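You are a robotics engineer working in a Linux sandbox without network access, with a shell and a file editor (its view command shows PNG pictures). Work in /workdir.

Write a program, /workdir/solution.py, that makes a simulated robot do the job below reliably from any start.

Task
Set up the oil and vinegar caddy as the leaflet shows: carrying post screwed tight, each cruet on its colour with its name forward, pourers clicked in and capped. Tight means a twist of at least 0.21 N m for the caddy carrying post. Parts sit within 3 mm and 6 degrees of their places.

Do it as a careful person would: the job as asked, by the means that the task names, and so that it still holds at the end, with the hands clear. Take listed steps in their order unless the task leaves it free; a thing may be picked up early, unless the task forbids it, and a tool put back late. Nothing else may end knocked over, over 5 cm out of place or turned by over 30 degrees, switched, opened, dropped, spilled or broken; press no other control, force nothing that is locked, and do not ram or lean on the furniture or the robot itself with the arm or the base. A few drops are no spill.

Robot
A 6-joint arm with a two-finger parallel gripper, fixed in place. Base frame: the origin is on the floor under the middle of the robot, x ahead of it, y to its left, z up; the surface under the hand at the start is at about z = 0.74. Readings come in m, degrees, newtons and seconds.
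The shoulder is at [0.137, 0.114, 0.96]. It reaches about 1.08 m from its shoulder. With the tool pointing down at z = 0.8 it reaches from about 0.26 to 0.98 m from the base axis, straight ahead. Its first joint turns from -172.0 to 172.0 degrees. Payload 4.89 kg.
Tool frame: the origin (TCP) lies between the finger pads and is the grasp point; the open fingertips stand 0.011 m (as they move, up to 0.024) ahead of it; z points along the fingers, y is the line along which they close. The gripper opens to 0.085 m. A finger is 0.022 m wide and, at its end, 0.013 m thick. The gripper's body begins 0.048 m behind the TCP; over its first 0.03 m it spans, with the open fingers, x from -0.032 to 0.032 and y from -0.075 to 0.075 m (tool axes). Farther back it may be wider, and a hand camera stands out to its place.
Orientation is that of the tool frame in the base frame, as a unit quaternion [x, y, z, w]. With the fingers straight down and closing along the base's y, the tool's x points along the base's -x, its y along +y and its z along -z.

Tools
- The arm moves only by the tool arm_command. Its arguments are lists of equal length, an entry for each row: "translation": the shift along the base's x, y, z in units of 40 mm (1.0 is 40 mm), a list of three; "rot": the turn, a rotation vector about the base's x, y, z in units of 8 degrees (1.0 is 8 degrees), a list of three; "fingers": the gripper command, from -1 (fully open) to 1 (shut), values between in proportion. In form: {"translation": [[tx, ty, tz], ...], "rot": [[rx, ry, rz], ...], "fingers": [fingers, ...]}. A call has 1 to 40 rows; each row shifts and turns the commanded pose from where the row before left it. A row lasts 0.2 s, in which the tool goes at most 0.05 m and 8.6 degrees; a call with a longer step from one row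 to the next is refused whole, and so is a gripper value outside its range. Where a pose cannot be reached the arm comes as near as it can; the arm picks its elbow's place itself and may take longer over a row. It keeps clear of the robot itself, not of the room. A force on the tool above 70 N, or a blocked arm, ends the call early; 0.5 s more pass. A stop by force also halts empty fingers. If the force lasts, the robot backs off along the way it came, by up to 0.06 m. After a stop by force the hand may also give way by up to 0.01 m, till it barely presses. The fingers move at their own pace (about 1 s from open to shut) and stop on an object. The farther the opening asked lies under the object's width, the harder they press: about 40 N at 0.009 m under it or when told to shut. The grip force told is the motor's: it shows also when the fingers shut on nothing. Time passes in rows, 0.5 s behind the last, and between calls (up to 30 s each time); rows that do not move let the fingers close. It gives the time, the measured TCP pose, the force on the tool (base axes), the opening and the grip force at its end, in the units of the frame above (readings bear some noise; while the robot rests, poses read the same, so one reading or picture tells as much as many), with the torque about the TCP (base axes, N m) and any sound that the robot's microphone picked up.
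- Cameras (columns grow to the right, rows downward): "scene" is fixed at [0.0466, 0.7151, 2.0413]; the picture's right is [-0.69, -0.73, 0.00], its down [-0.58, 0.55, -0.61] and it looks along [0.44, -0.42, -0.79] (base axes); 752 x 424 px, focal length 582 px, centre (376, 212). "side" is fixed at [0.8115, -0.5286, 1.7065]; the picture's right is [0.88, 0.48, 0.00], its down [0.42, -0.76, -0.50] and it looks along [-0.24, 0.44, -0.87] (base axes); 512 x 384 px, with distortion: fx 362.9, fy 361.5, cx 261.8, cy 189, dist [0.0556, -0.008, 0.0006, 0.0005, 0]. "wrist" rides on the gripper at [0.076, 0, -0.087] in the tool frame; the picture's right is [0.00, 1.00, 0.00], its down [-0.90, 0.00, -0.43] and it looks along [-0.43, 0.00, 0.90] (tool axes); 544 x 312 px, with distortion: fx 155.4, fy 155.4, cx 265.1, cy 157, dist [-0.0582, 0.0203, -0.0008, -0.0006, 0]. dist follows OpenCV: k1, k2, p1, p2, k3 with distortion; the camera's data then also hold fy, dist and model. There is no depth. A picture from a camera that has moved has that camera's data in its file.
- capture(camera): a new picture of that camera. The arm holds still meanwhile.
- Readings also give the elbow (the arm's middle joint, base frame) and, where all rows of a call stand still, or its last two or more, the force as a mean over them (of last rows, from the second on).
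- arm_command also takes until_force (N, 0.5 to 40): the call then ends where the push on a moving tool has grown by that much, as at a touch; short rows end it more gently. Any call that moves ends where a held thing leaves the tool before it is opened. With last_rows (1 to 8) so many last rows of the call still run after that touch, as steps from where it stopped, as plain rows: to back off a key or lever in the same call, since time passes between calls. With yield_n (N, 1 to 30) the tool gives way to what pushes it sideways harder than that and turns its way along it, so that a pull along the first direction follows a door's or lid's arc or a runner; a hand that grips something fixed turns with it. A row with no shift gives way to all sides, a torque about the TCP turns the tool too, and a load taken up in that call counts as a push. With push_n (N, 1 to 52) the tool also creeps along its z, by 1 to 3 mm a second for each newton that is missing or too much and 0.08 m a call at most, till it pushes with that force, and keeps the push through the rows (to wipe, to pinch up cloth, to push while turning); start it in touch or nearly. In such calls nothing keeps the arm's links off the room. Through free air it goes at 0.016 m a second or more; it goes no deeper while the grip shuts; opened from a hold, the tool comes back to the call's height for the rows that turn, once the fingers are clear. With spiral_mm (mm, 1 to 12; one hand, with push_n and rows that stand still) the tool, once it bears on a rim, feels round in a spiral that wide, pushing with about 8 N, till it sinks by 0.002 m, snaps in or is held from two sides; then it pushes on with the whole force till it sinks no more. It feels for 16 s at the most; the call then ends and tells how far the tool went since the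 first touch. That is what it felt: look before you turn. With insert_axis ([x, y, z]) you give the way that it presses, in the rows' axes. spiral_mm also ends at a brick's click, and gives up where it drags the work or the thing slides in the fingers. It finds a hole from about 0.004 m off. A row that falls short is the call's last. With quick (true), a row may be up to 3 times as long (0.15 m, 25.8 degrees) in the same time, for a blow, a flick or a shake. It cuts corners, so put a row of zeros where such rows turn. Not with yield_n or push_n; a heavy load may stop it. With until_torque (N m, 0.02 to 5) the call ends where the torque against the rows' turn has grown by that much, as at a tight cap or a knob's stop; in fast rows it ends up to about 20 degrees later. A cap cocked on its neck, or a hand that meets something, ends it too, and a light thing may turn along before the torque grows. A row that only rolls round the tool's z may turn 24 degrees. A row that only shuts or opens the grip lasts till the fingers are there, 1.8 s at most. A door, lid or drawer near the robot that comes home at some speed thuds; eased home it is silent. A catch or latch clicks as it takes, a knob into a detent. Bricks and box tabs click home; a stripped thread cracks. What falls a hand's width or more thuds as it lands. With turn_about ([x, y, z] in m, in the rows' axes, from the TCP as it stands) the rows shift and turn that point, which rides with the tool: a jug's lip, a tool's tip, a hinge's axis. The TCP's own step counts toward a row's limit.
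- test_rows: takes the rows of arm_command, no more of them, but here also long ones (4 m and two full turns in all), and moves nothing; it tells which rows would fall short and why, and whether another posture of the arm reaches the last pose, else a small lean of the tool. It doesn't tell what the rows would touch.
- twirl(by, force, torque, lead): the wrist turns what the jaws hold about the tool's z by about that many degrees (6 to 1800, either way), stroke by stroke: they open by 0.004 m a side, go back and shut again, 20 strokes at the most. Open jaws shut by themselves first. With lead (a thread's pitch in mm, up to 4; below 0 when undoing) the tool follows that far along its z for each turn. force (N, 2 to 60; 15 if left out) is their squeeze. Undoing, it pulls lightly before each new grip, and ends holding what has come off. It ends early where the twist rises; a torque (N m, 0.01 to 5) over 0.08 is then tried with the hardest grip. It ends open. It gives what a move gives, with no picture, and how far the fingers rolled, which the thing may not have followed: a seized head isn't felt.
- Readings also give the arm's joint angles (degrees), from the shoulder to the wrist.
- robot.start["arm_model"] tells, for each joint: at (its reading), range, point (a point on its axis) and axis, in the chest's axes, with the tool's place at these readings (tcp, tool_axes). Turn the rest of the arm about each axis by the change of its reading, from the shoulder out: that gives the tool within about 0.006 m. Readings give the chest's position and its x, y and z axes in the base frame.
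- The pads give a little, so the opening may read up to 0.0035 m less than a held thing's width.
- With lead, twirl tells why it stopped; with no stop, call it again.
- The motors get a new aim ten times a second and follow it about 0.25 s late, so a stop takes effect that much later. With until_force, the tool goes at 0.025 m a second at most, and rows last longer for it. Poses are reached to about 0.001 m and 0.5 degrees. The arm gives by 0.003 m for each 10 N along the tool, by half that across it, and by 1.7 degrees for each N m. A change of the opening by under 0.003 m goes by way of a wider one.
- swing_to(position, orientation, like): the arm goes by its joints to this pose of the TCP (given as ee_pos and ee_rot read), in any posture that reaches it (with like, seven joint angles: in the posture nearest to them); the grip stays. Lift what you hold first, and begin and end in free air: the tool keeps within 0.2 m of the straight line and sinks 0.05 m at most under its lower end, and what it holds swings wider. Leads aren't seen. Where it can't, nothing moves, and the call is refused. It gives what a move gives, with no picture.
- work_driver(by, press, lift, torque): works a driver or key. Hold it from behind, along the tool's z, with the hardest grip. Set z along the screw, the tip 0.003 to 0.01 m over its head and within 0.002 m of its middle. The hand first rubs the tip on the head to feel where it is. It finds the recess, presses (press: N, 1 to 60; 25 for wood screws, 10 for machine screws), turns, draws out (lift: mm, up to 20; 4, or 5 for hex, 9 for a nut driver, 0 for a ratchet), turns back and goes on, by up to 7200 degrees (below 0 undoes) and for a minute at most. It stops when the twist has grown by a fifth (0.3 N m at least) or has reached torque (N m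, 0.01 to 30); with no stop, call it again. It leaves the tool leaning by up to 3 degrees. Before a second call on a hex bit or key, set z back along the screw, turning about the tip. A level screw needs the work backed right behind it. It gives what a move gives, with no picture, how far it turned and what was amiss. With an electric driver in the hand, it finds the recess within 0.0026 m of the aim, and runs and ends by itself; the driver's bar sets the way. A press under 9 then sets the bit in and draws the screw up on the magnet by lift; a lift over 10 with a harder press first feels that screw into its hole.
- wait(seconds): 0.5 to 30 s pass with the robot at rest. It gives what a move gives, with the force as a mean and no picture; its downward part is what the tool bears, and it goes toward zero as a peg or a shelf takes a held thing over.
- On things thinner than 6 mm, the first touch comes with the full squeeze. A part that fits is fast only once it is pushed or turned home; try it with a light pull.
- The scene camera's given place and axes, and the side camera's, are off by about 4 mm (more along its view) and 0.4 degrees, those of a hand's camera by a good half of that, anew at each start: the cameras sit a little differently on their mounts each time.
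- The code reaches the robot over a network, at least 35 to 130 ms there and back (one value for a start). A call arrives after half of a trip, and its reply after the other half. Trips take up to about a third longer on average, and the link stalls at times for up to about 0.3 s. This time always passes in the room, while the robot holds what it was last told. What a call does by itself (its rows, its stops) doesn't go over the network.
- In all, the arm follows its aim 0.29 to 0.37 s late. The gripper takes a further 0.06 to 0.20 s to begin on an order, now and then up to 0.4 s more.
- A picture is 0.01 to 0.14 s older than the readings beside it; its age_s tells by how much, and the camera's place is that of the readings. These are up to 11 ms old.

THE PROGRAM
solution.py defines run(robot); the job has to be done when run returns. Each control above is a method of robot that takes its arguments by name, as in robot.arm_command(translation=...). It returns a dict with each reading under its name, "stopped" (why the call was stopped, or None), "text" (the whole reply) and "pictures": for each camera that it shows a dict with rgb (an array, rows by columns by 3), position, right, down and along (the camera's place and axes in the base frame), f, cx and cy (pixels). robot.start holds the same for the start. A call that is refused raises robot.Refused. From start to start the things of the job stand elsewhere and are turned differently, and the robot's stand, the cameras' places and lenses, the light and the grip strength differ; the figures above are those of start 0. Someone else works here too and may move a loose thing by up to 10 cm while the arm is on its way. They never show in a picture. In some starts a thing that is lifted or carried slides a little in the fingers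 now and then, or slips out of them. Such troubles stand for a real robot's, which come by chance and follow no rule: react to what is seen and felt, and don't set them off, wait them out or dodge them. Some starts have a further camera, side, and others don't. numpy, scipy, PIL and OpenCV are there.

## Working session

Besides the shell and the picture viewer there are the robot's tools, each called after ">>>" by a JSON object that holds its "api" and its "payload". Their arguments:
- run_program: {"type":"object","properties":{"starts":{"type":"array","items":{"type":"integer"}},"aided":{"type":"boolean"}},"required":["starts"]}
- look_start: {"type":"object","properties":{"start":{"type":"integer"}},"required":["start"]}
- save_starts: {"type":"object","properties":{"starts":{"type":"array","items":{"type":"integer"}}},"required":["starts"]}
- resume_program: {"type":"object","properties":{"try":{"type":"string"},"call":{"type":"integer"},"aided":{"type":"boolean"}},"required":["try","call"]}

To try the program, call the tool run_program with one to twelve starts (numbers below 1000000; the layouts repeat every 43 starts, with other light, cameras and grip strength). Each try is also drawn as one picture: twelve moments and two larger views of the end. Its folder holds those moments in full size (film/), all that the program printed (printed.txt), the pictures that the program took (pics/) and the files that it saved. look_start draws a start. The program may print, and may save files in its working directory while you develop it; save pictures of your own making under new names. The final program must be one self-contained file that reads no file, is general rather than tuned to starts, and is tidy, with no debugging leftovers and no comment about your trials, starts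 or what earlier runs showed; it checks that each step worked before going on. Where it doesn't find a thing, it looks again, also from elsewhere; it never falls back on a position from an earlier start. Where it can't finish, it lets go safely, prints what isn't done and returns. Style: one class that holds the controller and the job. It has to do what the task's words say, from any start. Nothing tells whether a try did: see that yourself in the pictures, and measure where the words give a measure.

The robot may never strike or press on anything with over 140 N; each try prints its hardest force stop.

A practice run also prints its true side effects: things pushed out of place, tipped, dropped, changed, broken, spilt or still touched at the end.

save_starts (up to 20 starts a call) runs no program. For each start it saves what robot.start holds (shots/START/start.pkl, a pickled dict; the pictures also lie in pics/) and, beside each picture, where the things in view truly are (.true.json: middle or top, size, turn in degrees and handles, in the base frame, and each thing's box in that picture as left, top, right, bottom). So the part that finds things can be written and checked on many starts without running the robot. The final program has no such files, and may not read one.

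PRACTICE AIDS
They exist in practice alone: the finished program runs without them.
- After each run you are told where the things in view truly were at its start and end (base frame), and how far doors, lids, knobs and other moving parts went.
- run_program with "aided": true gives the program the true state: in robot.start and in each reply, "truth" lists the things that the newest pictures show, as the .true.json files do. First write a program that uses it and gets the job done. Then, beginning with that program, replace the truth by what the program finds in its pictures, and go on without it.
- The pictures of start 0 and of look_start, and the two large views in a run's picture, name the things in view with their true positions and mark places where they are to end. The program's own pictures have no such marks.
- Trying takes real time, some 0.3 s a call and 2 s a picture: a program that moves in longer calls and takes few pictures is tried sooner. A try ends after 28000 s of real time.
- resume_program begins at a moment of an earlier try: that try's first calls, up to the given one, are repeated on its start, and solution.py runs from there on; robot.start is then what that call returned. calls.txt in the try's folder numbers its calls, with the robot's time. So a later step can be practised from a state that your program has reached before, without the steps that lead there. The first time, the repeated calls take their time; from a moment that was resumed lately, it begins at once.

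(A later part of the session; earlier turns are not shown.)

```bash
cd /workdir && ls && wc -l src/*.py && cat src/a_shapes.py
```

```text
__pycache__
build.sh
cal.py
cal6.pkl
crop.py
dev.py
ed.py
ex.py
geo.py
held.pk
held.sh
ink.pk
ink2.pk
ink3.pk
lg.sh
lib.py
log.txt
mont.py
names.pk
pics
rd.py
runs
shots
shots.pk
sol.py
solution.py
src
src_018
start0
t10.py
t11.py
t12.py
t13.py
t14.py
t15.py
t16.py
t17.py
t18.py
t19.py
t2.py
t20.py
t21.py
t22.py
t23.py
t24.py
t25.py
t26.py
t27.py
t28.py
t29.py
t3.py
t30.py
t31.py
t32.py
t33.py
t34.py
t35.py
t36.py
t37.py
t38.py
t39.py
t4.py
t40.py
t41.py
t42.py
t43.py
t44.py
t45.py
t46.py
t5.py
t6.py
t7.py
t8.py
t9.py
tr.py
v
  377 src/a_shapes.py
  334 src/b_vision.py
  203 src/c_arm.py
  260 src/d_see.py
  572 src/e_job.py
 1746 total
"""Sets up the oil and vinegar caddy: pillars, rail, post, cruets, pourers and caps.

Every thing is a set of convex solids. The same solids serve to find it in the hand camera's
pictures, to tell what hides it, and to keep the hand clear of it.
"""
from contextlib import suppress
from functools import lru_cache
from itertools import product
from types import SimpleNamespace

import cv2
import numpy as np
from scipy.spatial import ConvexHull
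from scipy.spatial.transform import Rotation

MM = 0.001
UP = np.array([0.0, 0.0, 1.0])
STILL = [0.0, 0.0, 0.0]
TABLE_HEIGHT = 0.74
OPEN, RELEASE = 0.085, 0.014
SIDES = 24

# Round parts from the foot up, in mm: (from height, to height, lower radius, upper radius, tone).
ROUND = {
    "pillar": [(0, 32, 8.6, 8.6, "dark"), (32, 40, 3.4, 3.4, "steel")],
    "post": [(0, 14, 9.3, 9.3, "dark"), (14, 95, 5.5, 5.5, "dark"), (95, 101, 11, 15, "brown"),
             (101, 121, 15, 15, "brown"), (121, 129, 15, 10, "brown")],
    "cruet": [(0, 86, 21.5, 21.5, "own"), (86, 102, 21.5, 12.3, "own"), (102, 122, 12.3, 12.3, "own")],
    "pourer": [(0, 13, 5.3, 7.5, "dark"), (13, 19, 11.5, 11.5, "steel"), (19, 23, 11.5, 11.5, "steel"),
               (23, 48, 4.3, 2.6, "steel")],
    "cap": [(0, 24, 8.2, 8.2, "white"), (24, 29, 8.2, 4.5, "white")],
}
SMALL = ("cap", "pillar", "pourer")
# Flat things: length, width and thickness in mm.
FLAT = {"base": (368, 80, 22), "rail": (360, 58, 7), "holder": (220, 106, 18), "table": (1160, 575, 0)}
TABLE = FLAT["table"][:2]
# Places along the base in mm, from left to right as seen from its front.
DISCS = {"green": -127, "yellow": -60, "blue": 60, "red": 127}
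PINS = (-168, 168)
DISC_RADIUS, HOLE_RADIUS = 26, 23.3
# The holder's holes and its pin, and the height of the cradle on which the rail comes, in mm.
HOLDER_HOLES, HOLDER_PIN = [(x, -30) for x in (-82.5, -27.5, 27.5, 82.5)], (-60, 29)
CRADLE_HEIGHT = 14
# The leaflet's half width, how far it leans back and its height, in mm.
LEAFLET = (210, 155, 260)
# Paint colours as (log red/green, log green/blue).
PAINTS = {"green": (-0.18, 0.60), "yellow": (0.15, 0.92), "blue": (-0.26, -0.36), "red": (0.78, 0.02)}
# The print on the cruets: the heights of its two lines and of blank strips beside them, in mm, and the
# density of each line's ink every 2 degrees across the front.
LINES, BLANKS = ((61, 71), (50, 56)), ((74, 80), (43, 47))
OIL, VINEGAR = "13444554466567885210", "1355566666666666666666666666665321"
NAMES = {
    "green": ("000599963249999679996222469986446999999534999964321000", OIL),
    "yellow": ("001577652256554247534664554332345553266336634742475000", OIL),
    "blue": ("000013799999879999864579986679987789996479997432100000", VINEGAR),
    "red": ("014776676457776556534566655566655676556765675676555310", VINEGAR),
}
# Where to grip, in mm: the height on a standing and on a lying part, its width there, and how far the
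# fingertips go past that height.
GRIPS = {
    "pillar": (22, 22, 17.5, 10),
    "post": (111, 111, 30, 10),
    "cruet": (112, 112, 24.5, 9),
    "pourer": (20.5, 24, 23.5, 3.5),
    "cap": (16, 19, 16.5, 8),
    "rail": (3.5, 3.5, 58, 7),
}
# How far each part slides in or on, in mm, and the push that seats it, in N.
FITS = {"pillar": (14, 10), "rail": (18, 10), "post": (7, 8), "cruet": (39, 8), "pourer": (14, 15), "cap": (23, 6)}
# How much higher than its seat a part is set in, before it is screwed or pressed home, in mm.
PROUD = {"post": 4.3, "pourer": 3}
# Heights of the seated parts' feet over the base's foot, in mm.
SEATS = {"pillar": 22, "rail": 54, "post": 61, "cruet": 22, "pourer": 130, "cap": 155}
# The leaflet's steps in their order: (part, the colour that it belongs to, its place along the base).
STEPS = ([("pillar", None, at) for at in PINS] + [("rail", None, 0), ("post", None, 0)]
         + [(kind, colour, at) for kind in ("cruet", "pourer", "cap") for colour, at in DISCS.items()])
CADDY_HEIGHT = 195 * MM
# The twist that the post has to take, in N m: well over the 0.21 asked for.
TWIST = 0.32
CAMERA = np.array([0.076, 0.0, -0.087])
CAMERA_AXES = np.array([[0, 1, 0], [-0.903, 0, -0.43], [-0.43, 0, 0.903]])
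YAWS = np.arange(0, 360, 10)
SLANTS, STEEP = (0, -12, 12, -22, 22, -32, 32, -42, 42), (-47, 47, -52, 52, -58, 58)
TRIES = 8


def describe(step):
    kind, colour, at = step
    side = "" if at == 0 else "left " if at < 0 else "right "
    return f"the {colour} {kind}" if colour else f"the {side}{kind}"


def unit(vector):
    return vector / np.maximum(np.linalg.norm(vector, axis=-1, keepdims=True), 1e-12)


def ramp(value, start, end):
    return np.clip((value - start) / (end - start), 0, 1)


def turn(axis, degrees):
    return Rotation.from_rotvec(np.asarray(axis, float) * np.radians(degrees)).as_matrix()


def rotvec(rot):
    return Rotation.from_matrix(rot).as_rotvec(degrees=True)


def wrap(degrees):
    return (degrees + 180) % 360 - 180


def heading(vector):
    return np.degrees(np.arctan2(vector[1], vector[0]))


def flat(vector):
    return vector * [1, 1, 0]


def frame_along(axis):
    """The smallest rotation that takes the vertical to this axis."""
    pivot = np.cross(UP, axis)
    return turn(unit(pivot), np.degrees(np.arctan2(np.linalg.norm(pivot), axis[2])))


def pointing(yaws, tilts):
    """Tool frames with the fingers down: the camera faces back along the yaw, and they tilt away from it."""
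    angles = np.stack(np.broadcast_arrays(180 - np.asarray(tilts, float), yaws), axis=-1)
    return Rotation.from_euler("yz", angles, degrees=True).as_matrix()


def circle(radius, z, x=0.0, y=0.0, count=SIDES):
    angles = np.arange(count) * 2 * np.pi / count
    return np.c_[x + radius * np.cos(angles), y + radius * np.sin(angles), np.full(count, z)] * MM


def rectangle(x0, x1, y0, y1, z):
    return np.array([[x0, y0, z], [x1, y0, z], [x1, y1, z], [x0, y1, z]]) * MM


def solid(lower, upper):
    """The convex solid between two rings: its corners and a fixed number of bounding planes."""
    corners = np.r_[lower, upper]
    planes = np.unique(ConvexHull(corners).equations.round(5), axis=0)
    return SimpleNamespace(corners=corners, planes=np.resize(planes, (SIDES + 2, 4)))


def block(x0, x1, y0, y1, z0, z1):
    return solid(rectangle(x0, x1, y0, y1, z0), rectangle(x0, x1, y0, y1, z1))


def peg(radius, z0, z1, x=0.0, y=0.0):
    return solid(circle(radius, z0, x, y), circle(radius, z1, x, y))


def subdivide(ring, spacing):
    """Points along a closed polygon, and the index of the side that each lies on."""
    steps = np.roll(ring, -1, axis=0) - ring
    ends = np.r_[0, np.cumsum(np.linalg.norm(steps, axis=1))]
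    count = max(int(ends[-1] / spacing), 4)
    along = (np.arange(count) + 0.5) * ends[-1] / count
    side = np.searchsorted(ends, along) - 1
    return side, (along - ends[side]) / np.diff(ends)[side]


def between(ring, side, share):
    return ring[side] + share[:, None] * (np.roll(ring, -1, axis=0) - ring)[side]


def skin(body, spacing):
    """Points spread over a solid's surface."""
    lower, upper = np.split(body.corners, 2)
    levels = int(np.linalg.norm(upper - lower, axis=1).max() / spacing) + 2
    rings = [lower + share * (upper - lower) for share in np.linspace(0, 1, levels)]
    for ring in (lower, upper):
        middle = ring.mean(0)
        levels = int(np.linalg.norm(ring - middle, axis=1).min() / spacing) + 1
        rings += [middle + share * (ring - middle) for share in (np.arange(levels) + 0.3) / levels]
    corners = [ring for ring in rings if len(ring) == 4]
    return np.concatenate(corners + [between(ring, *subdivide(ring, spacing)) for ring in rings])


@lru_cache(maxsize=None)
def solids_of(kind):
    if kind in ROUND:
        return [solid(circle(r0, h0), circle(r1, h1)) for h0, h1, r0, r1, _ in ROUND[kind]]
    if kind == "leaflet":
        half, lean, height = LEAFLET
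        return [solid(rectangle(-half, half, 0, lean + 60, 0), rectangle(-half, half, lean, lean + 5, height))]
    if kind == "table":
        return [block(-TABLE[0] / 2, TABLE[0] / 2, -TABLE[1] / 2, TABLE[1] / 2, -30, 0)]
    if kind == "clutter":
        return [block(-900, 900, -700, 700, -200, 0)]
    if kind == "stack":
        length, width, _ = FLAT["base"]
        return [block(-length / 2, length / 2, -width / 2, width / 2, 0, CADDY_HEIGHT / MM)]
    if kind == "wall":
        return [block(-1500, 1500, 0, 300, -100, 1200)]
    if kind == "studs":
        top = FLAT["base"][2]
        return [peg(9, top, top + 32), peg(3, top + 32, top + 50)] + [peg(3.7, top, top + 14, x) for x in PINS]
    if kind == "cradle":
        return [block(-100, 100, -8, 8, 0, CRADLE_HEIGHT)] + [block(x - 8, x + 8, -36, 36, 0, CRADLE_HEIGHT + 3)
                                                             for x in (-100, 100)]
    length, width, top = FLAT[kind]
    extras = {"base": solids_of("studs"), "holder": [peg(3.5, top, top + 12, *HOLDER_PIN)]}
    return [block(-length / 2, length / 2, -width / 2, width / 2, 0, top)] + extras.get(kind, [])


@lru_cache(maxsize=None)
def edges_of(kind):
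    """A flat thing's upper edges: points, outward normals, and how deep the wall under each goes."""
    if kind == "leaflet":
        half, lean, height = LEAFLET
        ring = np.array([[-half, 0, 0], [half, 0, 0], [half, lean, height], [-half, lean, height]]) * MM
        rings = [(ring, 0)]
    else:
        length, width, top = FLAT[kind]
        rings = [(rectangle(-length / 2, length / 2, -width / 2, width / 2, top), top * (kind == "rail"))]
        if kind == "base":
            rings += [(circle(DISC_RADIUS, top, x, count=48), 0) for x in DISCS.values()]
        if kind == "rail":
            rings += [(circle(HOLE_RADIUS, top, x, count=48)[::-1], top) for x in DISCS.values()]
        if kind == "holder":
            rings += [(circle(8.5, top, *hole), 0) for hole in HOLDER_HOLES]
    points, tangents, depths = [], [], []
    for ring, depth in rings:
        side, share = subdivide(ring, (8 if len(ring) == 4 else 3) * MM)
        points.append(between(ring, side, share))
        tangents.append(unit(np.roll(ring, -1, axis=0) - ring)[side])
        depths.append(np.full(len(side), depth * MM))
    return np.concatenate(points), np.concatenate(tangents), np.concatenate(depths)


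def tones_of(kind, standing):
    """The tones of a round part's sections. A standing pourer's collar hides its stopper and mirrors the table."""
    return ["grey", None, "steel", "steel"] if kind == "pourer" and standing else [row[4] for row in ROUND[kind]]


@lru_cache(maxsize=None)
def probes_of(kind, standing):
    """Points inside a round part, section by section: (tone, points, share of its outline's area)."""
    groups = []
    for (h0, h1, r0, r1, _), tone in zip(ROUND[kind], tones_of(kind, standing)):
        area = (h1 - h0 + 0.5 * r1) * (r0 + r1)
        index = np.arange(int(np.clip(area / 20, 6, 40)))
        level = (index + 0.5) / len(index)
        radius = (r0 + level * (r1 - r0)) * np.sqrt((index * 0.755 + 0.3) % 1) * 0.9
        points = np.c_[radius * np.cos(index * 2.4), radius * np.sin(index * 2.4), h0 + level * (h1 - h0)]
        if tone:
            groups.append((tone, points * MM, area))
    return groups


def length_of(kind):
    return ROUND[kind][-1][1] * MM


def fingertip_reach(opening):
    """How far the fingertips stand ahead of the TCP."""
    return -0.033 + np.sqrt(0.0572 ** 2 - (opening / 2 - 0.0055) ** 2)


@lru_cache(maxsize=None)
def hand_of(opening_mm):
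    """The hand in the tool frame: the solids that the camera sees, and points all over it."""
    inner, tip = opening_mm / 2, fingertip_reach(opening_mm * MM) / MM
    fingers, links = [], []
    for mirror in ([1, 1, 1], [1, -1, 1]):
        fingers.append(solid(rectangle(-11, 11, inner, inner + 13, tip) * mirror,
                             rectangle(-11.5, 11.5, inner, inner + 16, tip - 38) * mirror))
        links.append(solid(rectangle(-15, 15, inner, inner + 31, tip - 38) * mirror,
                           rectangle(-19, 19, min(inner, 20), 76, -47) * mirror))
    palm = [block(-19, 19, -76, 76, -100, -47), block(-32, 32, -42, 42, -100, -47)]
    rest = [peg(40, -215, -100), block(-56, -30, -19, 19, -122, -83), block(30, 99, -18, 18, -128, -82),
            peg(62, -300, -205)]
    points = [skin(body, spacing * MM) for bodies, spacing in ((fingers, 4.5), (links, 8), (palm + rest[:3], 12),
                                                               (rest[3:], 25)) for body in bodies]
    return fingers + links + palm, np.concatenate(points)


def lowest_point(rot, opening):
    """The height of the hand's lowest point over the TCP; its body counts as 4 mm lower than it is."""
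    points = hand_of(round(opening / MM))[1]
    return (points @ rot[2] - 0.004 * (points[:, 2] < -0.04)).min()


def thing(kind, pos, rot, colour=None):
    """Something in the room: pos is the middle of its foot, the third column of rot its axis."""
    return SimpleNamespace(kind=kind, solids=solids_of(kind), pos=np.array(pos, float), rot=np.array(rot, float),
                           colour=colour)


def copy_of(item):
    return thing(item.kind, item.pos, item.rot, item.colour)


def without(items, *left_out):
    return [item for item in items if all(item is not other for other in left_out)]


def world(item, points):
    return np.asarray(points) @ item.rot.T + item.pos


def local(item, points):
    return (points - item.pos) @ item.rot


def seen_from(item, pos, rot):
    """A thing with its pose given in the frame of a tool at this pose."""
    return thing(item.kind, (item.pos - pos) @ rot, rot.T @ item.rot, item.colour)


def covers(item, points, margin=0.0):
    """Which points lie over a flat thing, by a margin."""
    return (abs(local(item, points)[..., :2]) < np.array(FLAT[item.kind][:2]) * MM / 2 - margin).all(-1)


def middle_of(item):
    return world(item, UP * (length_of(item.kind) / 2 if item.kind in ROUND else 0))


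def is_standing(item):
    return item.rot[2, 2] > 0.97


def obstacles(items):
    """The planes and bounding boxes of the things' solids, in the base frame."""
    planes, corners = [np.zeros((0, SIDES + 2, 4))], []
    for item in items:
        for body in item.solids:
            normals = body.planes[:, :3] @ item.rot.T
            planes.append(np.c_[normals, body.planes[:, 3] - normals @ item.pos][None])
            corners.append(world(item, body.corners))
    return SimpleNamespace(planes=np.concatenate(planes),
                           low=np.reshape([points.min(0) for points in corners], (-1, 3)),
                           high=np.reshape([points.max(0) for points in corners], (-1, 3)))


def distance(scene, points, limit):
    """The least distance from the points to the obstacles, up to a limit; below 0 inside them."""
    least = limit
    near = ((scene.low - limit < points.max(0)) & (scene.high + limit > points.min(0))).all(1)
    for planes, low, high in zip(scene.planes[near], scene.low[near], scene.high[near]):
        close = points[points[:, 2] < high[2] + limit]
        close = close[((close > low - limit) & (close < high + limit)).all(1)]
        if len(close):
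            least = min(least, (close @ planes[:, :3].T + planes[:, 3]).max(1).min())
    return least


def hidden(planes, eye, points, spare=0.004):
    """Which points lie behind one of the solids, as seen from the eye."""
    rays = points - eye
    ends = 1 - spare / np.linalg.norm(rays, axis=1)
    result = np.zeros(len(points), bool)
    for body in planes:
        slope = rays @ body[:, :3].T
        cut = -(body[:, :3] @ eye + body[:, 3]) / np.where(slope == 0, 1e-12, slope)
        enter = np.maximum(np.where(slope < 0, cut, 0).max(1), 0)
        result |= enter < np.minimum(np.where(slope >= 0, cut, 9).min(1), ends)
    return result


@lru_cache(maxsize=None)
def skin_of(kind):
    return np.concatenate([skin(body, 6 * MM) for body in solids_of(kind)])


def pad_point(width, tilt, bite):
    """The middle, in the tool frame, of the level line across a pad that lies bite over its lowest corner."""
    half, tip = 11 * MM, fingertip_reach(width)
    sine, cosine = abs(np.sin(np.radians(tilt))), np.cos(np.radians(tilt))
    across = min(bite / max(sine, 1e-6), 2 * half)
    return np.array([np.sign(tilt) * (half - across / 2), 0, tip - (2 * bite - across * sine) / cosine / 2])
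```

```bash
cd /workdir && cat src/c_arm.py
```

```text
class Caddy:
    """The controller and the job. A step that doesn't work raises RuntimeError and is tried afresh."""

    def __init__(self, robot):
        self.robot, self.clicked, self.begun = robot, False, set()
        self.note(robot.start)
        self.pos, self.rot = self.seen_pos, self.seen_rot
        self.opening = OPEN
        self.floor = TABLE_HEIGHT
        self.eye_error = np.zeros(6)
        self.wood = self.base = self.table = self.held = self.in_hand = None
        self.fixtures, self.cradles, self.loose, self.mounted, self.survey_views = [], [], [], [], []
        model = robot.start["arm_model"]
        points, axes = np.array(model["point"]), np.array(model["axis"])
        links = np.diff(points[[1, 3, 4]], axis=0)
        self.upper_arm, self.forearm = np.linalg.norm(np.cross(links, axes[1]), axis=1)
        self.side = (points[5] - points[0]) @ axes[1]
        self.wrist = abs((points[6] - points[5]) @ axes[5])
        self.hand_length = (model["tcp"] - points[5]) @ axes[6]
        self.shoulder = robot.start["chest position"] + np.r_[points[0, :2], points[1, 2]]

    # ---- The arm ----

    def note(self, reply):
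        self.reply = reply
        self.clicked |= "snap" in reply["text"]
        self.seen_pos = np.array(reply["ee_pos"], float)
        self.seen_rot = Rotation.from_quat(reply["ee_rot"]).as_matrix()

    def posture(self, pos, rot):
        """For tool poses: how far the arm overreaches, the last joint's angle, and points on the outer links."""
        wrist = pos - self.hand_length * rot[..., 2] - self.shoulder
        swing = np.arctan2(wrist[..., 1], wrist[..., 0]) - np.arcsin(
            self.side / np.maximum(np.linalg.norm(wrist[..., :2], axis=-1), self.side))
        normal = np.stack([-np.sin(swing), np.cos(swing), np.zeros_like(swing)], axis=-1)
        knuckle = wrist + self.wrist * unit(np.cross(normal, rot[..., 2]))
        arm_end = knuckle - self.side * normal
        excess = np.linalg.norm(arm_end, axis=-1) - (self.upper_arm + self.forearm - 0.012)
        roll = np.arctan2((np.cross(normal, rot[..., 1]) * rot[..., 2]).sum(-1), (normal * rot[..., 1]).sum(-1))
        return excess, np.degrees(roll), self.shoulder + np.stack([wrist, knuckle, arm_end], axis=-2)

    def within_reach(self, pos, rot):
        """The positions, drawn toward the shoulder as far as the arm needs."""
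        for _ in range(4):
            excess = np.maximum(self.posture(pos, rot)[0] + 0.001, 0)
            pos = pos - unit(flat(pos - self.shoulder)) * 1.1 * excess[..., None]
        return pos

    def can_reach(self, pos, rot):
        excess, roll, _ = self.posture(pos, rot)
        return (excess < 0) & (abs(roll) < 169) & (np.linalg.norm(pos[..., :2] - self.shoulder[:2], axis=-1) > 0.26)

    def clearance(self, scene, pos, rot, opening, limit, load=None):
        """The gap between the obstacles and the hand, its load and the wrist, up to a limit."""
        points = hand_of(round(opening / MM))[1]
        if load is not None:
            points = np.r_[points, world(load, skin_of(load.kind))]
        return min(distance(scene, points @ rot.T + pos, limit),
                   distance(scene, self.posture(pos, rot)[2], limit + 0.065) - 0.065)

    def send(self, positions, rotations, **options):
        """Runs through poses, one to a row. Returns whether a force or twist that was asked for ended it.

        self.pos and self.rot estimate the arm's aim; they lean toward the readings, as the rows drift."""
        for first in range(0, len(positions), 40):
            places = np.r_[[self.pos], positions[first:first + 40]]
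            frames = np.r_[[self.rot], rotations[first:first + 40]]
            shifts = np.diff(places, axis=0)
            self.note(self.robot.arm_command(
                translation=(shifts / 0.04).tolist(),
                rot=(rotvec(frames[1:] @ frames[:-1].transpose(0, 2, 1)) / 8).tolist(),
                fingers=[1 - 2 * self.opening / OPEN] * len(shifts), **options))
            self.pos, self.rot = places[-1], frames[-1]
            stop = self.reply["stopped"] or ""
            fell_short = "out of reach" in self.reply["text"]
            if stop or fell_short or "push_n" in options:
                self.pos, self.rot = self.seen_pos, self.seen_rot
            elif shifts.any():
                trust = 0.7 if abs(shifts).max() < 0.0035 else 0.4
                self.pos = self.pos + trust * (self.seen_pos - self.pos)
                self.rot = turn(rotvec(self.seen_rot @ self.rot.T), 0.4) @ self.rot
            if stop and not fell_short and "until_force" in options:
                way = unit(places[-1] - places[0])
                self.pos, self.rot = places[0] + way * ((self.seen_pos - places[0]) @ way), frames[-1]
            if self.held and ("left the tool" in stop or self.reply["gripper_width"] < self.held_width - 0.005):
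                raise RuntimeError(f"the {self.held.kind} slipped out of the fingers")
            if fell_short or "passed its limit" in stop or (stop and not options):
                raise RuntimeError(f"the arm stopped short ({stop or 'out of reach'})")
            if stop:
                return True
        return False

    def stay(self, rows=1, **options):
        return self.send([self.pos] * rows, [self.rot] * rows, **options)

    @staticmethod
    def sweep(start, end, twist, step):
        """Poses from one pose to another: a turn by twist about the vertical, blended with what remains."""
        rest = rotvec(turn(UP, -twist) @ end[1] @ start[1].T)
        rows = int(max(np.linalg.norm(end[0] - start[0]) / step, np.hypot(twist, np.linalg.norm(rest)) / 7.5)) + 1
        shares = np.arange(1, rows + 1)[:, None] / rows
        return start[0] + shares * (end[0] - start[0]), turn(shares * UP, twist) @ turn(shares * rest, 1) @ start[1]

    def glide(self, pos, rot=None, step=0.02, **options):
        """Goes straight to a pose nearby."""
        rot = self.rot if rot is None else rot
        twist = wrap(heading(rot[:, 1]) - heading(self.rot[:, 1]))
        positions, rotations = self.sweep((self.pos, self.rot), (pos, rot), twist, step)
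        return self.send(self.within_reach(positions, rotations), rotations, **options)

    def route(self, pos, rot):
        """Rows that lead up, across over everything, and down to a pose; None if there is no such way."""
        things, above = obstacles(self.room()), obstacles(self.room() + self.clutter(self.fitted("rail", 0)))
        twist = wrap(heading(rot[:, 1]) - heading(self.rot[:, 1]))
        opening = max(self.opening, self.reply["gripper_width"])
        for height in np.arange(max(self.pos[2], pos[2]), max(self.pos[2], 1.25) + MM, 0.015):
            corners = [(np.r_[place[:2], height], frame) for place, frame in ((self.pos, self.rot), (pos, rot))]
            for way in (twist, twist - 360 * np.sign(twist)):
                legs = [self.sweep((self.pos, self.rot), corners[0], 0, 0.03), self.sweep(*corners, way, 0.035),
                        self.sweep(corners[1], (pos, rot), 0, 0.03)]
                legs = [(self.within_reach(places, frames), frames) for places, frames in legs]
                rolls = self.posture(*legs[1])[1]
                if abs(rolls).max() > 173 or abs(np.diff(rolls, prepend=self.posture(*corners[0])[1])).max() > 60:
                    continue
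                checks = [(above, 0.014, legs[1]), (above, 0.014, [rows[-1:] for rows in legs[0]]),
                          (things, 0.0, [rows[:-1] for rows in legs[2]])]
                if all(self.clearance(scene, place, frame, opening, 0.02, self.in_hand) > margin
                       for scene, margin, leg in checks for place, frame in zip(*leg)):
                    return [np.concatenate([np.r_[leg[i], leg[i][-1:]] for leg in legs]) for i in (0, 1)]
        return None

    def travel(self, pos, rot):
        rows = self.route(pos, rot)
        if rows is None:
            raise RuntimeError("there is no clear way for the hand")
        self.send(*rows)

    def set_fingers(self, opening):
        self.opening = opening
        self.stay()

    # ---- Looking ----

    def clutter(self, tall=False):
        """The space over the table and the base in which something may stand that wasn't seen there."""
        top = self.floor + (CADDY_HEIGHT if tall else length_of("post"))
        stacks = [thing("stack", self.base.pos, self.base.rot)] if self.fitted("rail", 0) else []
        return [thing("clutter", [0.7, 0, top], turn(UP, 90))] + stacks

    def carried(self):
        """The held thing where it is now."""
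        return thing(self.held.kind, self.seen_pos + self.seen_rot @ self.in_hand.pos, self.seen_rot @ self.in_hand.rot,
                     self.held.colour)

    def snap(self):
        reply = self.robot.capture(camera="wrist")
        self.clicked |= "snap" in reply["text"]
        view = make_view(reply["pictures"]["wrist"], self.eye_error)
        hand = SimpleNamespace(solids=hand_of(round(self.reply["gripper_width"] / MM))[0], pos=self.seen_pos,
                               rot=self.seen_rot)
        view.free &= ~cover(view, [hand], 3 if self.eye_error.any() else 8)
        if self.wood is not None:
            add_tones(view, self.wood)
        return view

    def look(self, points, eyes, yaw=None, yaw_slack=150.0):
        """Takes a picture of the points, from as near to one of the wished places as the arm can safely get."""
        points, eyes = np.atleast_2d(points), np.atleast_2d(eyes)
        yaw = heading(self.rot[:, 1]) - 90 if yaw is None else yaw
        index, turns, tilts, lifts = np.array(list(product(
            range(len(eyes)), range(-180, 180, 15), (0, 12, 25, 38), (0, 0.025, 0.05, 0.09, 0.14, 0.2)))).T
        wishes, rots = eyes[index.astype(int)], pointing(yaw + turns, tilts)
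        places = self.within_reach(wishes + np.outer(lifts, UP) - rots @ CAMERA, rots)
        cameras = places + rots @ CAMERA
        rays = (points - cameras[:, None]) @ rots @ CAMERA_AXES.T
        across, down = np.moveaxis(rays[..., :2] / np.maximum(rays[..., 2:], 0.02), -1, 0)
        outside = np.maximum(abs(across) - 1.1, 0) + np.maximum(abs(down + 0.42) - 0.4, 0)
        others = [item for item in self.room() if distance(obstacles([item]), points, 0.01) > 0.002]
        screened = np.array([hidden(obstacles(others).planes, eye, points).mean() for eye in eyes])
        cost = (np.linalg.norm(cameras - wishes, axis=1) / 0.03 + 15 * outside.mean(1) + abs(down.mean(1) + 0.35)
                + abs(turns) / yaw_slack + tilts / 50 + 5 * screened[index.astype(int)])
        scene = obstacles(self.room() + self.clutter())
        usable = self.can_reach(places, rots) & (places[:, 2] > self.floor + 0.15)
        for choice in np.flatnonzero(usable)[np.argsort(cost[usable])][:600]:
            if self.clearance(scene, places[choice], rots[choice], self.opening or 0.03, 0.02, self.in_hand) > 0.015:
                rows = self.route(places[choice], rots[choice])
                if rows is not None:
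                    self.send(*rows)
                    return self.snap()
        raise RuntimeError("there is no place to look from")

    def look_round(self, item, count):
        """Pictures of a thing from straight above and then from sides that differ."""
        middle = middle_of(item)
        points = world(item, np.outer([0, 0.5, 1], UP) * length_of(item.kind))
        views = [self.look(points, np.r_[middle[:2], max(self.floor + 0.245, points[:, 2].max() + 0.13)])]
        sides = np.r_[middle[:2], max(self.floor + 0.22, middle[2] + 0.14)] + circle(135, 0, count=12)
        while len(views) < count:
            apart = np.min([np.linalg.norm(flat(sides - view.eye), axis=1) for view in views], axis=0)
            views.append(self.look(points, sides[apart > min(0.12, 0.75 * apart.max())]))
        return views
```

```bash
cd /workdir && sed -n 1,300p src/e_job.py
```

```text
    # ---- Picking and placing ----

    def look_at_rail(self, rail):
        ends = world(rail, np.outer([-0.17, 0, 0.17], [1, 0, 0]))
        ahead = self.table.rot[:, 1]
        return [self.look(ends, rail.pos + 0.22 * UP + offset, heading(ahead))
                for offset in (0.06 * rail.rot[:, 0], -0.06 * rail.rot[:, 0] - 0.12 * ahead)]

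    def inspect(self, part):
        """Looks at a loose part closely, and round about if it isn't there. Notes its pose; returns the pictures."""
        others = self.room(part)
        for _ in range(3):
            middle = middle_of(part)
            if part.kind == "rail":
                views = self.look_at_rail(part)
                align([part], views, others, [0.005, 0.005, 0, 0, 0, 0.03], 8)
                if align([part], views, others, [0.002, 0.002, 0.0002, 0, 0, 0.01], 4)[0] > 0.4:
                    return views
                break
            views = self.look_round(part, 2 if is_standing(part) and part.kind != "pourer" else 3)
            seed = middle if part.kind in SMALL or not is_standing(part) else part.pos + 0.02 * UP
            offers = list(filter(None, [self.explain(views, self.masks_for(part.kind, views, others), others, seed,
                                                     SMALL if part.kind in SMALL else [part.kind], part.colour)]))
            if not offers or offers[0].support < 0.6:
                offers += self.find_parts(views, middle, 0.13, others, [(part.kind, part.colour)])
            if not offers:
                break
            vars(part).update(vars(max(offers, key=lambda offer: offer.merit)))
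            if np.linalg.norm(middle_of(part) - middle) < 0.02:
                return views
        raise RuntimeError(f"the {part.kind} isn't where it was")

    def grasps(self, part, tilts, left_out=(), awkward=False):
        """The grasps with these tilts that the arm reaches and that leave a gap round the hand, the best first.

        Awkward ones are off the pads' middle, shallow, or lean sideways over a lying part."""
        *heights, width, bite = np.array(GRIPS[part.kind]) * MM
        lying, variants = not is_standing(part), [(0, 0, 0)]
        yaws = np.arange(0, 360, 4) if tilts is STEEP else YAWS
        if part.kind == "rail":
            yaws, variants = heading(part.rot[:, 0]) + np.array([0, 180]), product((0, -0.025, 0.025), [0], [0])
        elif lying:
            yaws = heading(part.rot[:, 2]) + np.array([0, 180])
            variants = product([0], (0, -0.006, -0.011), (0, -6, 6, -12, 12)) if awkward else variants
        elif awkward:
            variants = product((0, -0.007, 0.007), {0, bite * (part.kind != "pourer")}, [0])
        scene, found = obstacles(self.room(part, *left_out)), []
        for (aside, along, lean), yaw, tilt in product(variants, yaws, tilts):
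            point, rot = world(part, UP * (heights[lying] + along)), turn(part.rot[:, 2], lean) @ pointing(yaw, tilt)
            depth = 0.012 if lying else bite + 0.006 * abs(np.sin(np.radians(tilt)))
            depth = min(depth, point[2] - self.floor - 0.0025 - (width / 2 + 0.017) * abs(np.sin(np.radians(lean))))
            pos = point + aside * unit(flat(rot[:, 0])) - rot @ pad_point(width, tilt, depth)
            if depth < 0.002 or not self.can_reach(np.array([pos, pos + 0.03 * UP]), rot).all():
                continue
            for spare in (0.016, 0.009, 0.006)[:2 + awkward]:
                gap = min(self.clearance(scene, pos, rot, opening, 0.012) for opening in (width + spare, width))
                cost = (abs(tilt) / 30 + abs(lean) / 10 + (abs(aside) + abs(along) + 0.016 - spare) / 0.008
                        - gap / 0.003 + self.effort(pos, rot))
                if gap > 0.001 and lowest_point(rot, width + spare) + pos[2] > self.floor + 0.0015:
                    found.append(SimpleNamespace(pos=pos, rot=rot, opening=width + spare, gap=gap, cost=cost))
                    if gap > 0.006:
                        break
                elif gap < -0.008:
                    break
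        return sorted(found, key=lambda grasp: grasp.cost)

    def plumb_grasps(self, part, *left_out):
        """The grasps of a standing part from straight above."""
        return self.grasps(part, [0], left_out) if is_standing(part) else []

    def any_grasps(self, part):
        return (self.grasps(part, SLANTS) or self.grasps(part, STEEP)
                or self.grasps(part, SLANTS[:5], awkward=True))

    def upright_grasps(self, part, *left_out):
        """The grasps in which the hand can hold a part upright; of a lying one, those that point toward its foot."""
        if is_standing(part):
            return self.any_grasps(part)
        return [grasp for grasp in self.grasps(part, (-52, -45, -38, 38, 45, 52), left_out)
                if grasp.rot[:, 2] @ part.rot[:, 2] < -0.3]

    def effort(self, pos, rot):
        """A small cost for rolling the wrist far from where it is, or toward the end of its range."""
        roll, now = self.posture(pos, rot)[1], self.posture(self.pos, self.rot)[1]
        return abs(roll - now) / 400 + abs(roll) / 400

    def placings(self, part, load, goal, turns, *left_out):
        """Tool poses that bring a part, held as load, to the goal, turned about the vertical by these angles."""
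        scene, found = obstacles(self.room(part, *left_out)), []
        opening = GRIPS[part.kind][2] * MM + RELEASE
        for angle in turns:
            rot = turn(UP, angle) @ goal.rot @ load.rot.T
            pos = goal.pos - rot @ load.pos
            if self.can_reach(pos, rot) and self.can_reach(pos + 0.06 * UP, rot):
                gap = self.clearance(scene, pos, rot, opening, 0.012)
                if gap > 0.0015 and lowest_point(rot, opening) + pos[2] > self.floor - MM:
                    cost = self.effort(pos, rot) - gap / 0.004
                    found.append(SimpleNamespace(pos=pos, rot=rot, angle=angle, cost=cost))
        return sorted(found, key=lambda placing: placing.cost)

    def pick(self, part, grasp, views):
        """Grips a part after a last look at it from close by."""
        self.opening = grasp.opening
        rise = world(part, skin_of(part.kind))[:, 2].max() + 0.045 - grasp.pos[2]
        self.travel(grasp.pos + max(rise, 0.04) * UP, grasp.rot)
        last, before, others = self.snap(), middle_of(part), self.room(part)
        if align([copy_of(part)], [last], others, np.full(6, 1e-4), 3)[0] < 0.15:
            raise RuntimeError(f"the {part.kind} isn't where it was")
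        if part.kind != "rail":
            self.refine(part, views + [last], others)
        pos = grasp.pos + middle_of(part) - before
        self.glide(pos + 0.04 * UP, grasp.rot, 0.012)
        self.glide(pos + 0.03 * UP, grasp.rot, 0.0025)
        if self.glide(pos, grasp.rot, 0.002, until_force=6) and self.seen_pos[2] > pos[2] + 0.002:
            raise RuntimeError(f"the hand met something on its way to the {part.kind}")
        self.set_fingers(0.0)
        self.stay(2)
        width = self.reply["gripper_width"]
        if not -0.006 < width - GRIPS[part.kind][2] * MM < 0.003:
            raise RuntimeError(f"the fingers didn't get the {part.kind}")
        load = seen_from(part, self.seen_pos, self.seen_rot)
        load.pos[1] = 0
        askew = load.rot[:, 0 if part.kind == "rail" else 2]
        load.rot = Rotation.from_rotvec(np.cross(askew, unit(askew * [1, 0, 1]))).as_matrix() @ load.rot
        self.held, self.in_hand, self.held_width = part, load, width

    def lift(self, height):
        self.glide(self.pos + 0.012 * UP, step=0.003)
        self.glide(self.pos + (height - 0.012) * UP, step=0.01)

    def let_go(self):
        """Opens the fingers and draws the hand up and off. Returns the part, now where it was put."""
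        part, put = self.held, self.carried()
        part.pos, part.rot = put.pos, put.rot
        self.held = self.in_hand = None
        self.set_fingers(self.held_width + RELEASE)
        self.lift(0.045)
        self.opening = OPEN
        return part

    def put_down(self, goal, turns):
        """Sets the held part down at a goal, turned by one of these angles."""
        placings = self.placings(self.held, self.in_hand, goal, turns)
        if not placings:
            raise RuntimeError(f"there is no room to put the {goal.kind} down")
        pos, rot = placings[0].pos, placings[0].rot
        self.travel(pos + 0.035 * UP, rot)
        self.glide(pos + 0.023 * UP, rot, 0.002)
        if not self.glide(pos - 0.016 * UP, rot, 0.001, until_force=2):
            raise RuntimeError(f"the {goal.kind} didn't reach the table")
        part = self.let_go()
        part.pos[2] = goal.pos[2]
        if is_standing(goal):
            part.rot = turn(UP, heading(part.rot[:, 0]))

    def free_spots(self, part):
        """Places on the table with room round them, the best first."""
        grid = world(self.table, plan_grid(np.zeros(3), 0.56, 0.035).reshape(-1, 3))
        radius = np.linalg.norm(grid[:, :2], axis=1)
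        grid = grid[covers(self.table, grid, 0.07) & (radius > 0.45) & (radius < 0.88)]
        grid = grid[np.linalg.norm(flat(grid - middle_of(part)), axis=1) > 0.05]
        scene = obstacles(self.room(part))
        gaps = np.array([distance(scene, point + np.outer([0.005, 0.02], UP), 0.1) for point in grid])
        order = np.argsort(np.linalg.norm(grid - part.pos, axis=1) / 8 - gaps)
        return grid[order][gaps[order] > 0.035]

    def moves_aside(self, part):
        """Grasps and goals that stand a part on a free spot, or else lay it there so that it can be stood up."""
        spots = self.free_spots(part)[:16]
        for spot, grasp in product(spots, self.upright_grasps(part)[:6]):
            yield grasp, thing(part.kind, spot, np.eye(3)), YAWS
        grasps = [] if is_standing(part) else self.any_grasps(part)[:8]
        for spot, angle in product(spots if grasps else [], (180, 135, 225, 90, 270)):
            feet, rots = resting_poses(part.kind, np.array([[*spot[:2], 0, heading(spot) + angle, 89]]), self.floor)
            goal = thing(part.kind, feet[0], rots[0])
            gap = distance(obstacles(self.room(part)), world(goal, skin_of(part.kind)), 0.02)
            if gap > 0.015 and self.upright_grasps(goal, part):
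                goal.rot = goal.rot @ turn(UP, heading(goal.rot[2]) - heading(part.rot[2]))
                yield from ((grasp, goal, [0]) for grasp in grasps)

    def way_aside(self, part):
        """The first of a round part's moves aside that the hand has room for, or None."""
        return next(((grasp, goal, turns) for grasp, goal, turns in (self.moves_aside(part) if part.kind in ROUND else [])
                     if self.placings(part, seen_from(part, grasp.pos, grasp.rot), goal, turns[::2])), None)

    def stand_aside(self, part, views):
        """Moves a part to a free spot. Returns whether there was a way."""
        way = self.way_aside(part)
        if way:
            self.pick(part, way[0], views)
            self.lift(0.045)
            self.put_down(*way[1:])
        return bool(way)

    def make_room(self, part, possible):
        """Moves away one of the fewest loose parts that have to go for some move of a part to become possible."""
        loose = self.loose
        blockers = [item for item in without(loose, part) if item.kind in ROUND]
        blockers.sort(key=lambda item: (item.kind != "pourer", -np.linalg.norm(middle_of(item) - middle_of(part))))
        for item in list(blockers):
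            self.loose = without(loose, *without(blockers, item))
            if possible():
                blockers = without(blockers, item)
        self.loose = without(loose, *blockers)
        helps, self.loose = possible(), loose
        if not (helps and any(self.stand_aside(item, self.inspect(item)) for item in blockers[::-1])):
            self.roll_clear(part)

    def way_to_roll(self, part):
        """The direction in which a lying part has the least way to roll till the hand has room at it, or None."""
        scene, across = obstacles(self.room(part)), unit(np.cross(UP, part.rot[:, 2]))
        ways = [] if is_standing(part) else [across, -across]
        for travel in np.arange(0.01, 0.1, 0.01):
            poses = [(way, thing(part.kind, part.pos + travel * way + 2 * MM * UP, part.rot)) for way in ways]
            poses = [(way, pose) for way, pose in poses if covers(self.table, middle_of(pose), 0.04)
                     and distance(scene, world(pose, skin_of(part.kind)), 0.01) > 0]
            ways = [way for way, _ in poses]
            for way, pose in poses:
                if self.grasps(pose, SLANTS[:5], [part]):
                    return way
        return ways[0] if ways else None

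    def rolls(self, part):
        """Strokes (start, end, tool frame) of the shut fingertips over a lying part that roll it toward more room."""
        way, scene = self.way_to_roll(part), obstacles(self.room(part))
        if way is not None:
            low, high, radius = np.array(max(ROUND[part.kind], key=lambda section: min(section[2:4]))[:3]) * MM
            top = world(part, UP * (low + high) / 2) + (radius + fingertip_reach(0)) * UP
            for lead, rot in product((-0.007, -0.003, 0.001, 0.005), pointing(heading(way) + np.array([0, 180]), 0)):
                ends = top + np.outer([lead, 0.02 - lead], way)
                if all(self.can_reach(pos, rot) and self.clearance(scene, pos, rot, 0, 0.01) > 0.002 for pos in ends):
                    yield *ends, rot

    def roll_clear(self, part):
        """Rolls a lying part a little way off whatever keeps the hand from it."""
        start, end, rot = next(self.rolls(part), [None] * 3)
        if rot is None:
            raise RuntimeError(f"there is no room for the hand at the {part.kind}")
        self.opening = 0.0
        self.travel(start + 0.05 * UP, rot)
        self.glide(start + 0.02 * UP, rot, 0.003)
        if self.glide(start - 0.004 * UP, rot, 0.001, until_force=2):
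            self.glide(self.pos + end - start, rot, 0.002, push_n=3)
            part.pos = part.pos + (end - start) / 2
        self.lift(0.045)
        self.opening = OPEN

    def clear_caddy(self):
        """Takes off whatever has come to lie on the base or the rail."""
        for part in [item for item in self.loose if item.kind in ROUND]:
            points = world(part, skin_of(part.kind))
            if any(item.kind in ("base", "rail") and covers(item, points, 0.002).any() for item in self.room()):
                for _ in range(TRIES):
                    if self.stand_aside(part, self.inspect(part)):
                        break
                    self.make_room(part, lambda: self.way_aside(part))

    # ---- The job ----

    def seat_of(self, kind, colour, at, proud=False):
        """Where a part belongs, or where it is set in; pourers and caps go by where their cruet stands."""
        seat = thing(kind, world(self.base, np.array([at, 0, SEATS[kind] + proud * PROUD.get(kind, 0)]) * MM),
                     self.base.rot, colour)
        if kind in ("pourer", "cap"):
            seat.pos[:2] = self.fitted("cruet", at).pos[:2]
        return seat

    def fitted(self, kind, at):
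        return next((item for item in self.mounted if item.kind == kind and item.at == at), None)

    def on_top(self, cruet):
        return list(filter(None, [self.fitted("pourer", cruet.at), self.fitted("cap", cruet.at)]))

    def grasp_for(self, part, goal):
        """The best grasp in which the hand can bring a part to its seat, or None."""
        grasps = self.plumb_grasps(part)
        if part.kind in ("pourer", "cap") and not grasps:
            grasps = self.upright_grasps(part)
        for turns in {"cruet": [[0], YAWS], "rail": [[0, 180]]}.get(part.kind, [YAWS]):
            for grasp in grasps if len(turns) < 3 else grasps[:4]:
                if self.placings(part, seen_from(part, grasp.pos, grasp.rot), goal, turns):
                    return grasp
        return None

    def fetch(self, kind, colour, at):
        """Picks up a part of this kind so that it can be set in from above."""
        goal = self.seat_of(kind, colour, at, True)
        for _ in range(12):
            parts = [item for item in self.loose if item.kind == kind and (kind != "cruet" or item.colour == colour)]
            if not parts:
                raise RuntimeError(f"no {kind} is to be seen")
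            part = min(parts, key=lambda item: min((grasp.cost for grasp in self.plumb_grasps(item)), default=99))
            views = self.inspect(part)
            if part.kind != kind:
                continue
            if kind == "cruet" and is_standing(part):
                near = [view for view in self.survey_views if np.linalg.norm(view.eye - part.pos) < 0.4]
                self.find_name(part, views + near, self.room(part))
            grasp = self.grasp_for(part, goal)
```

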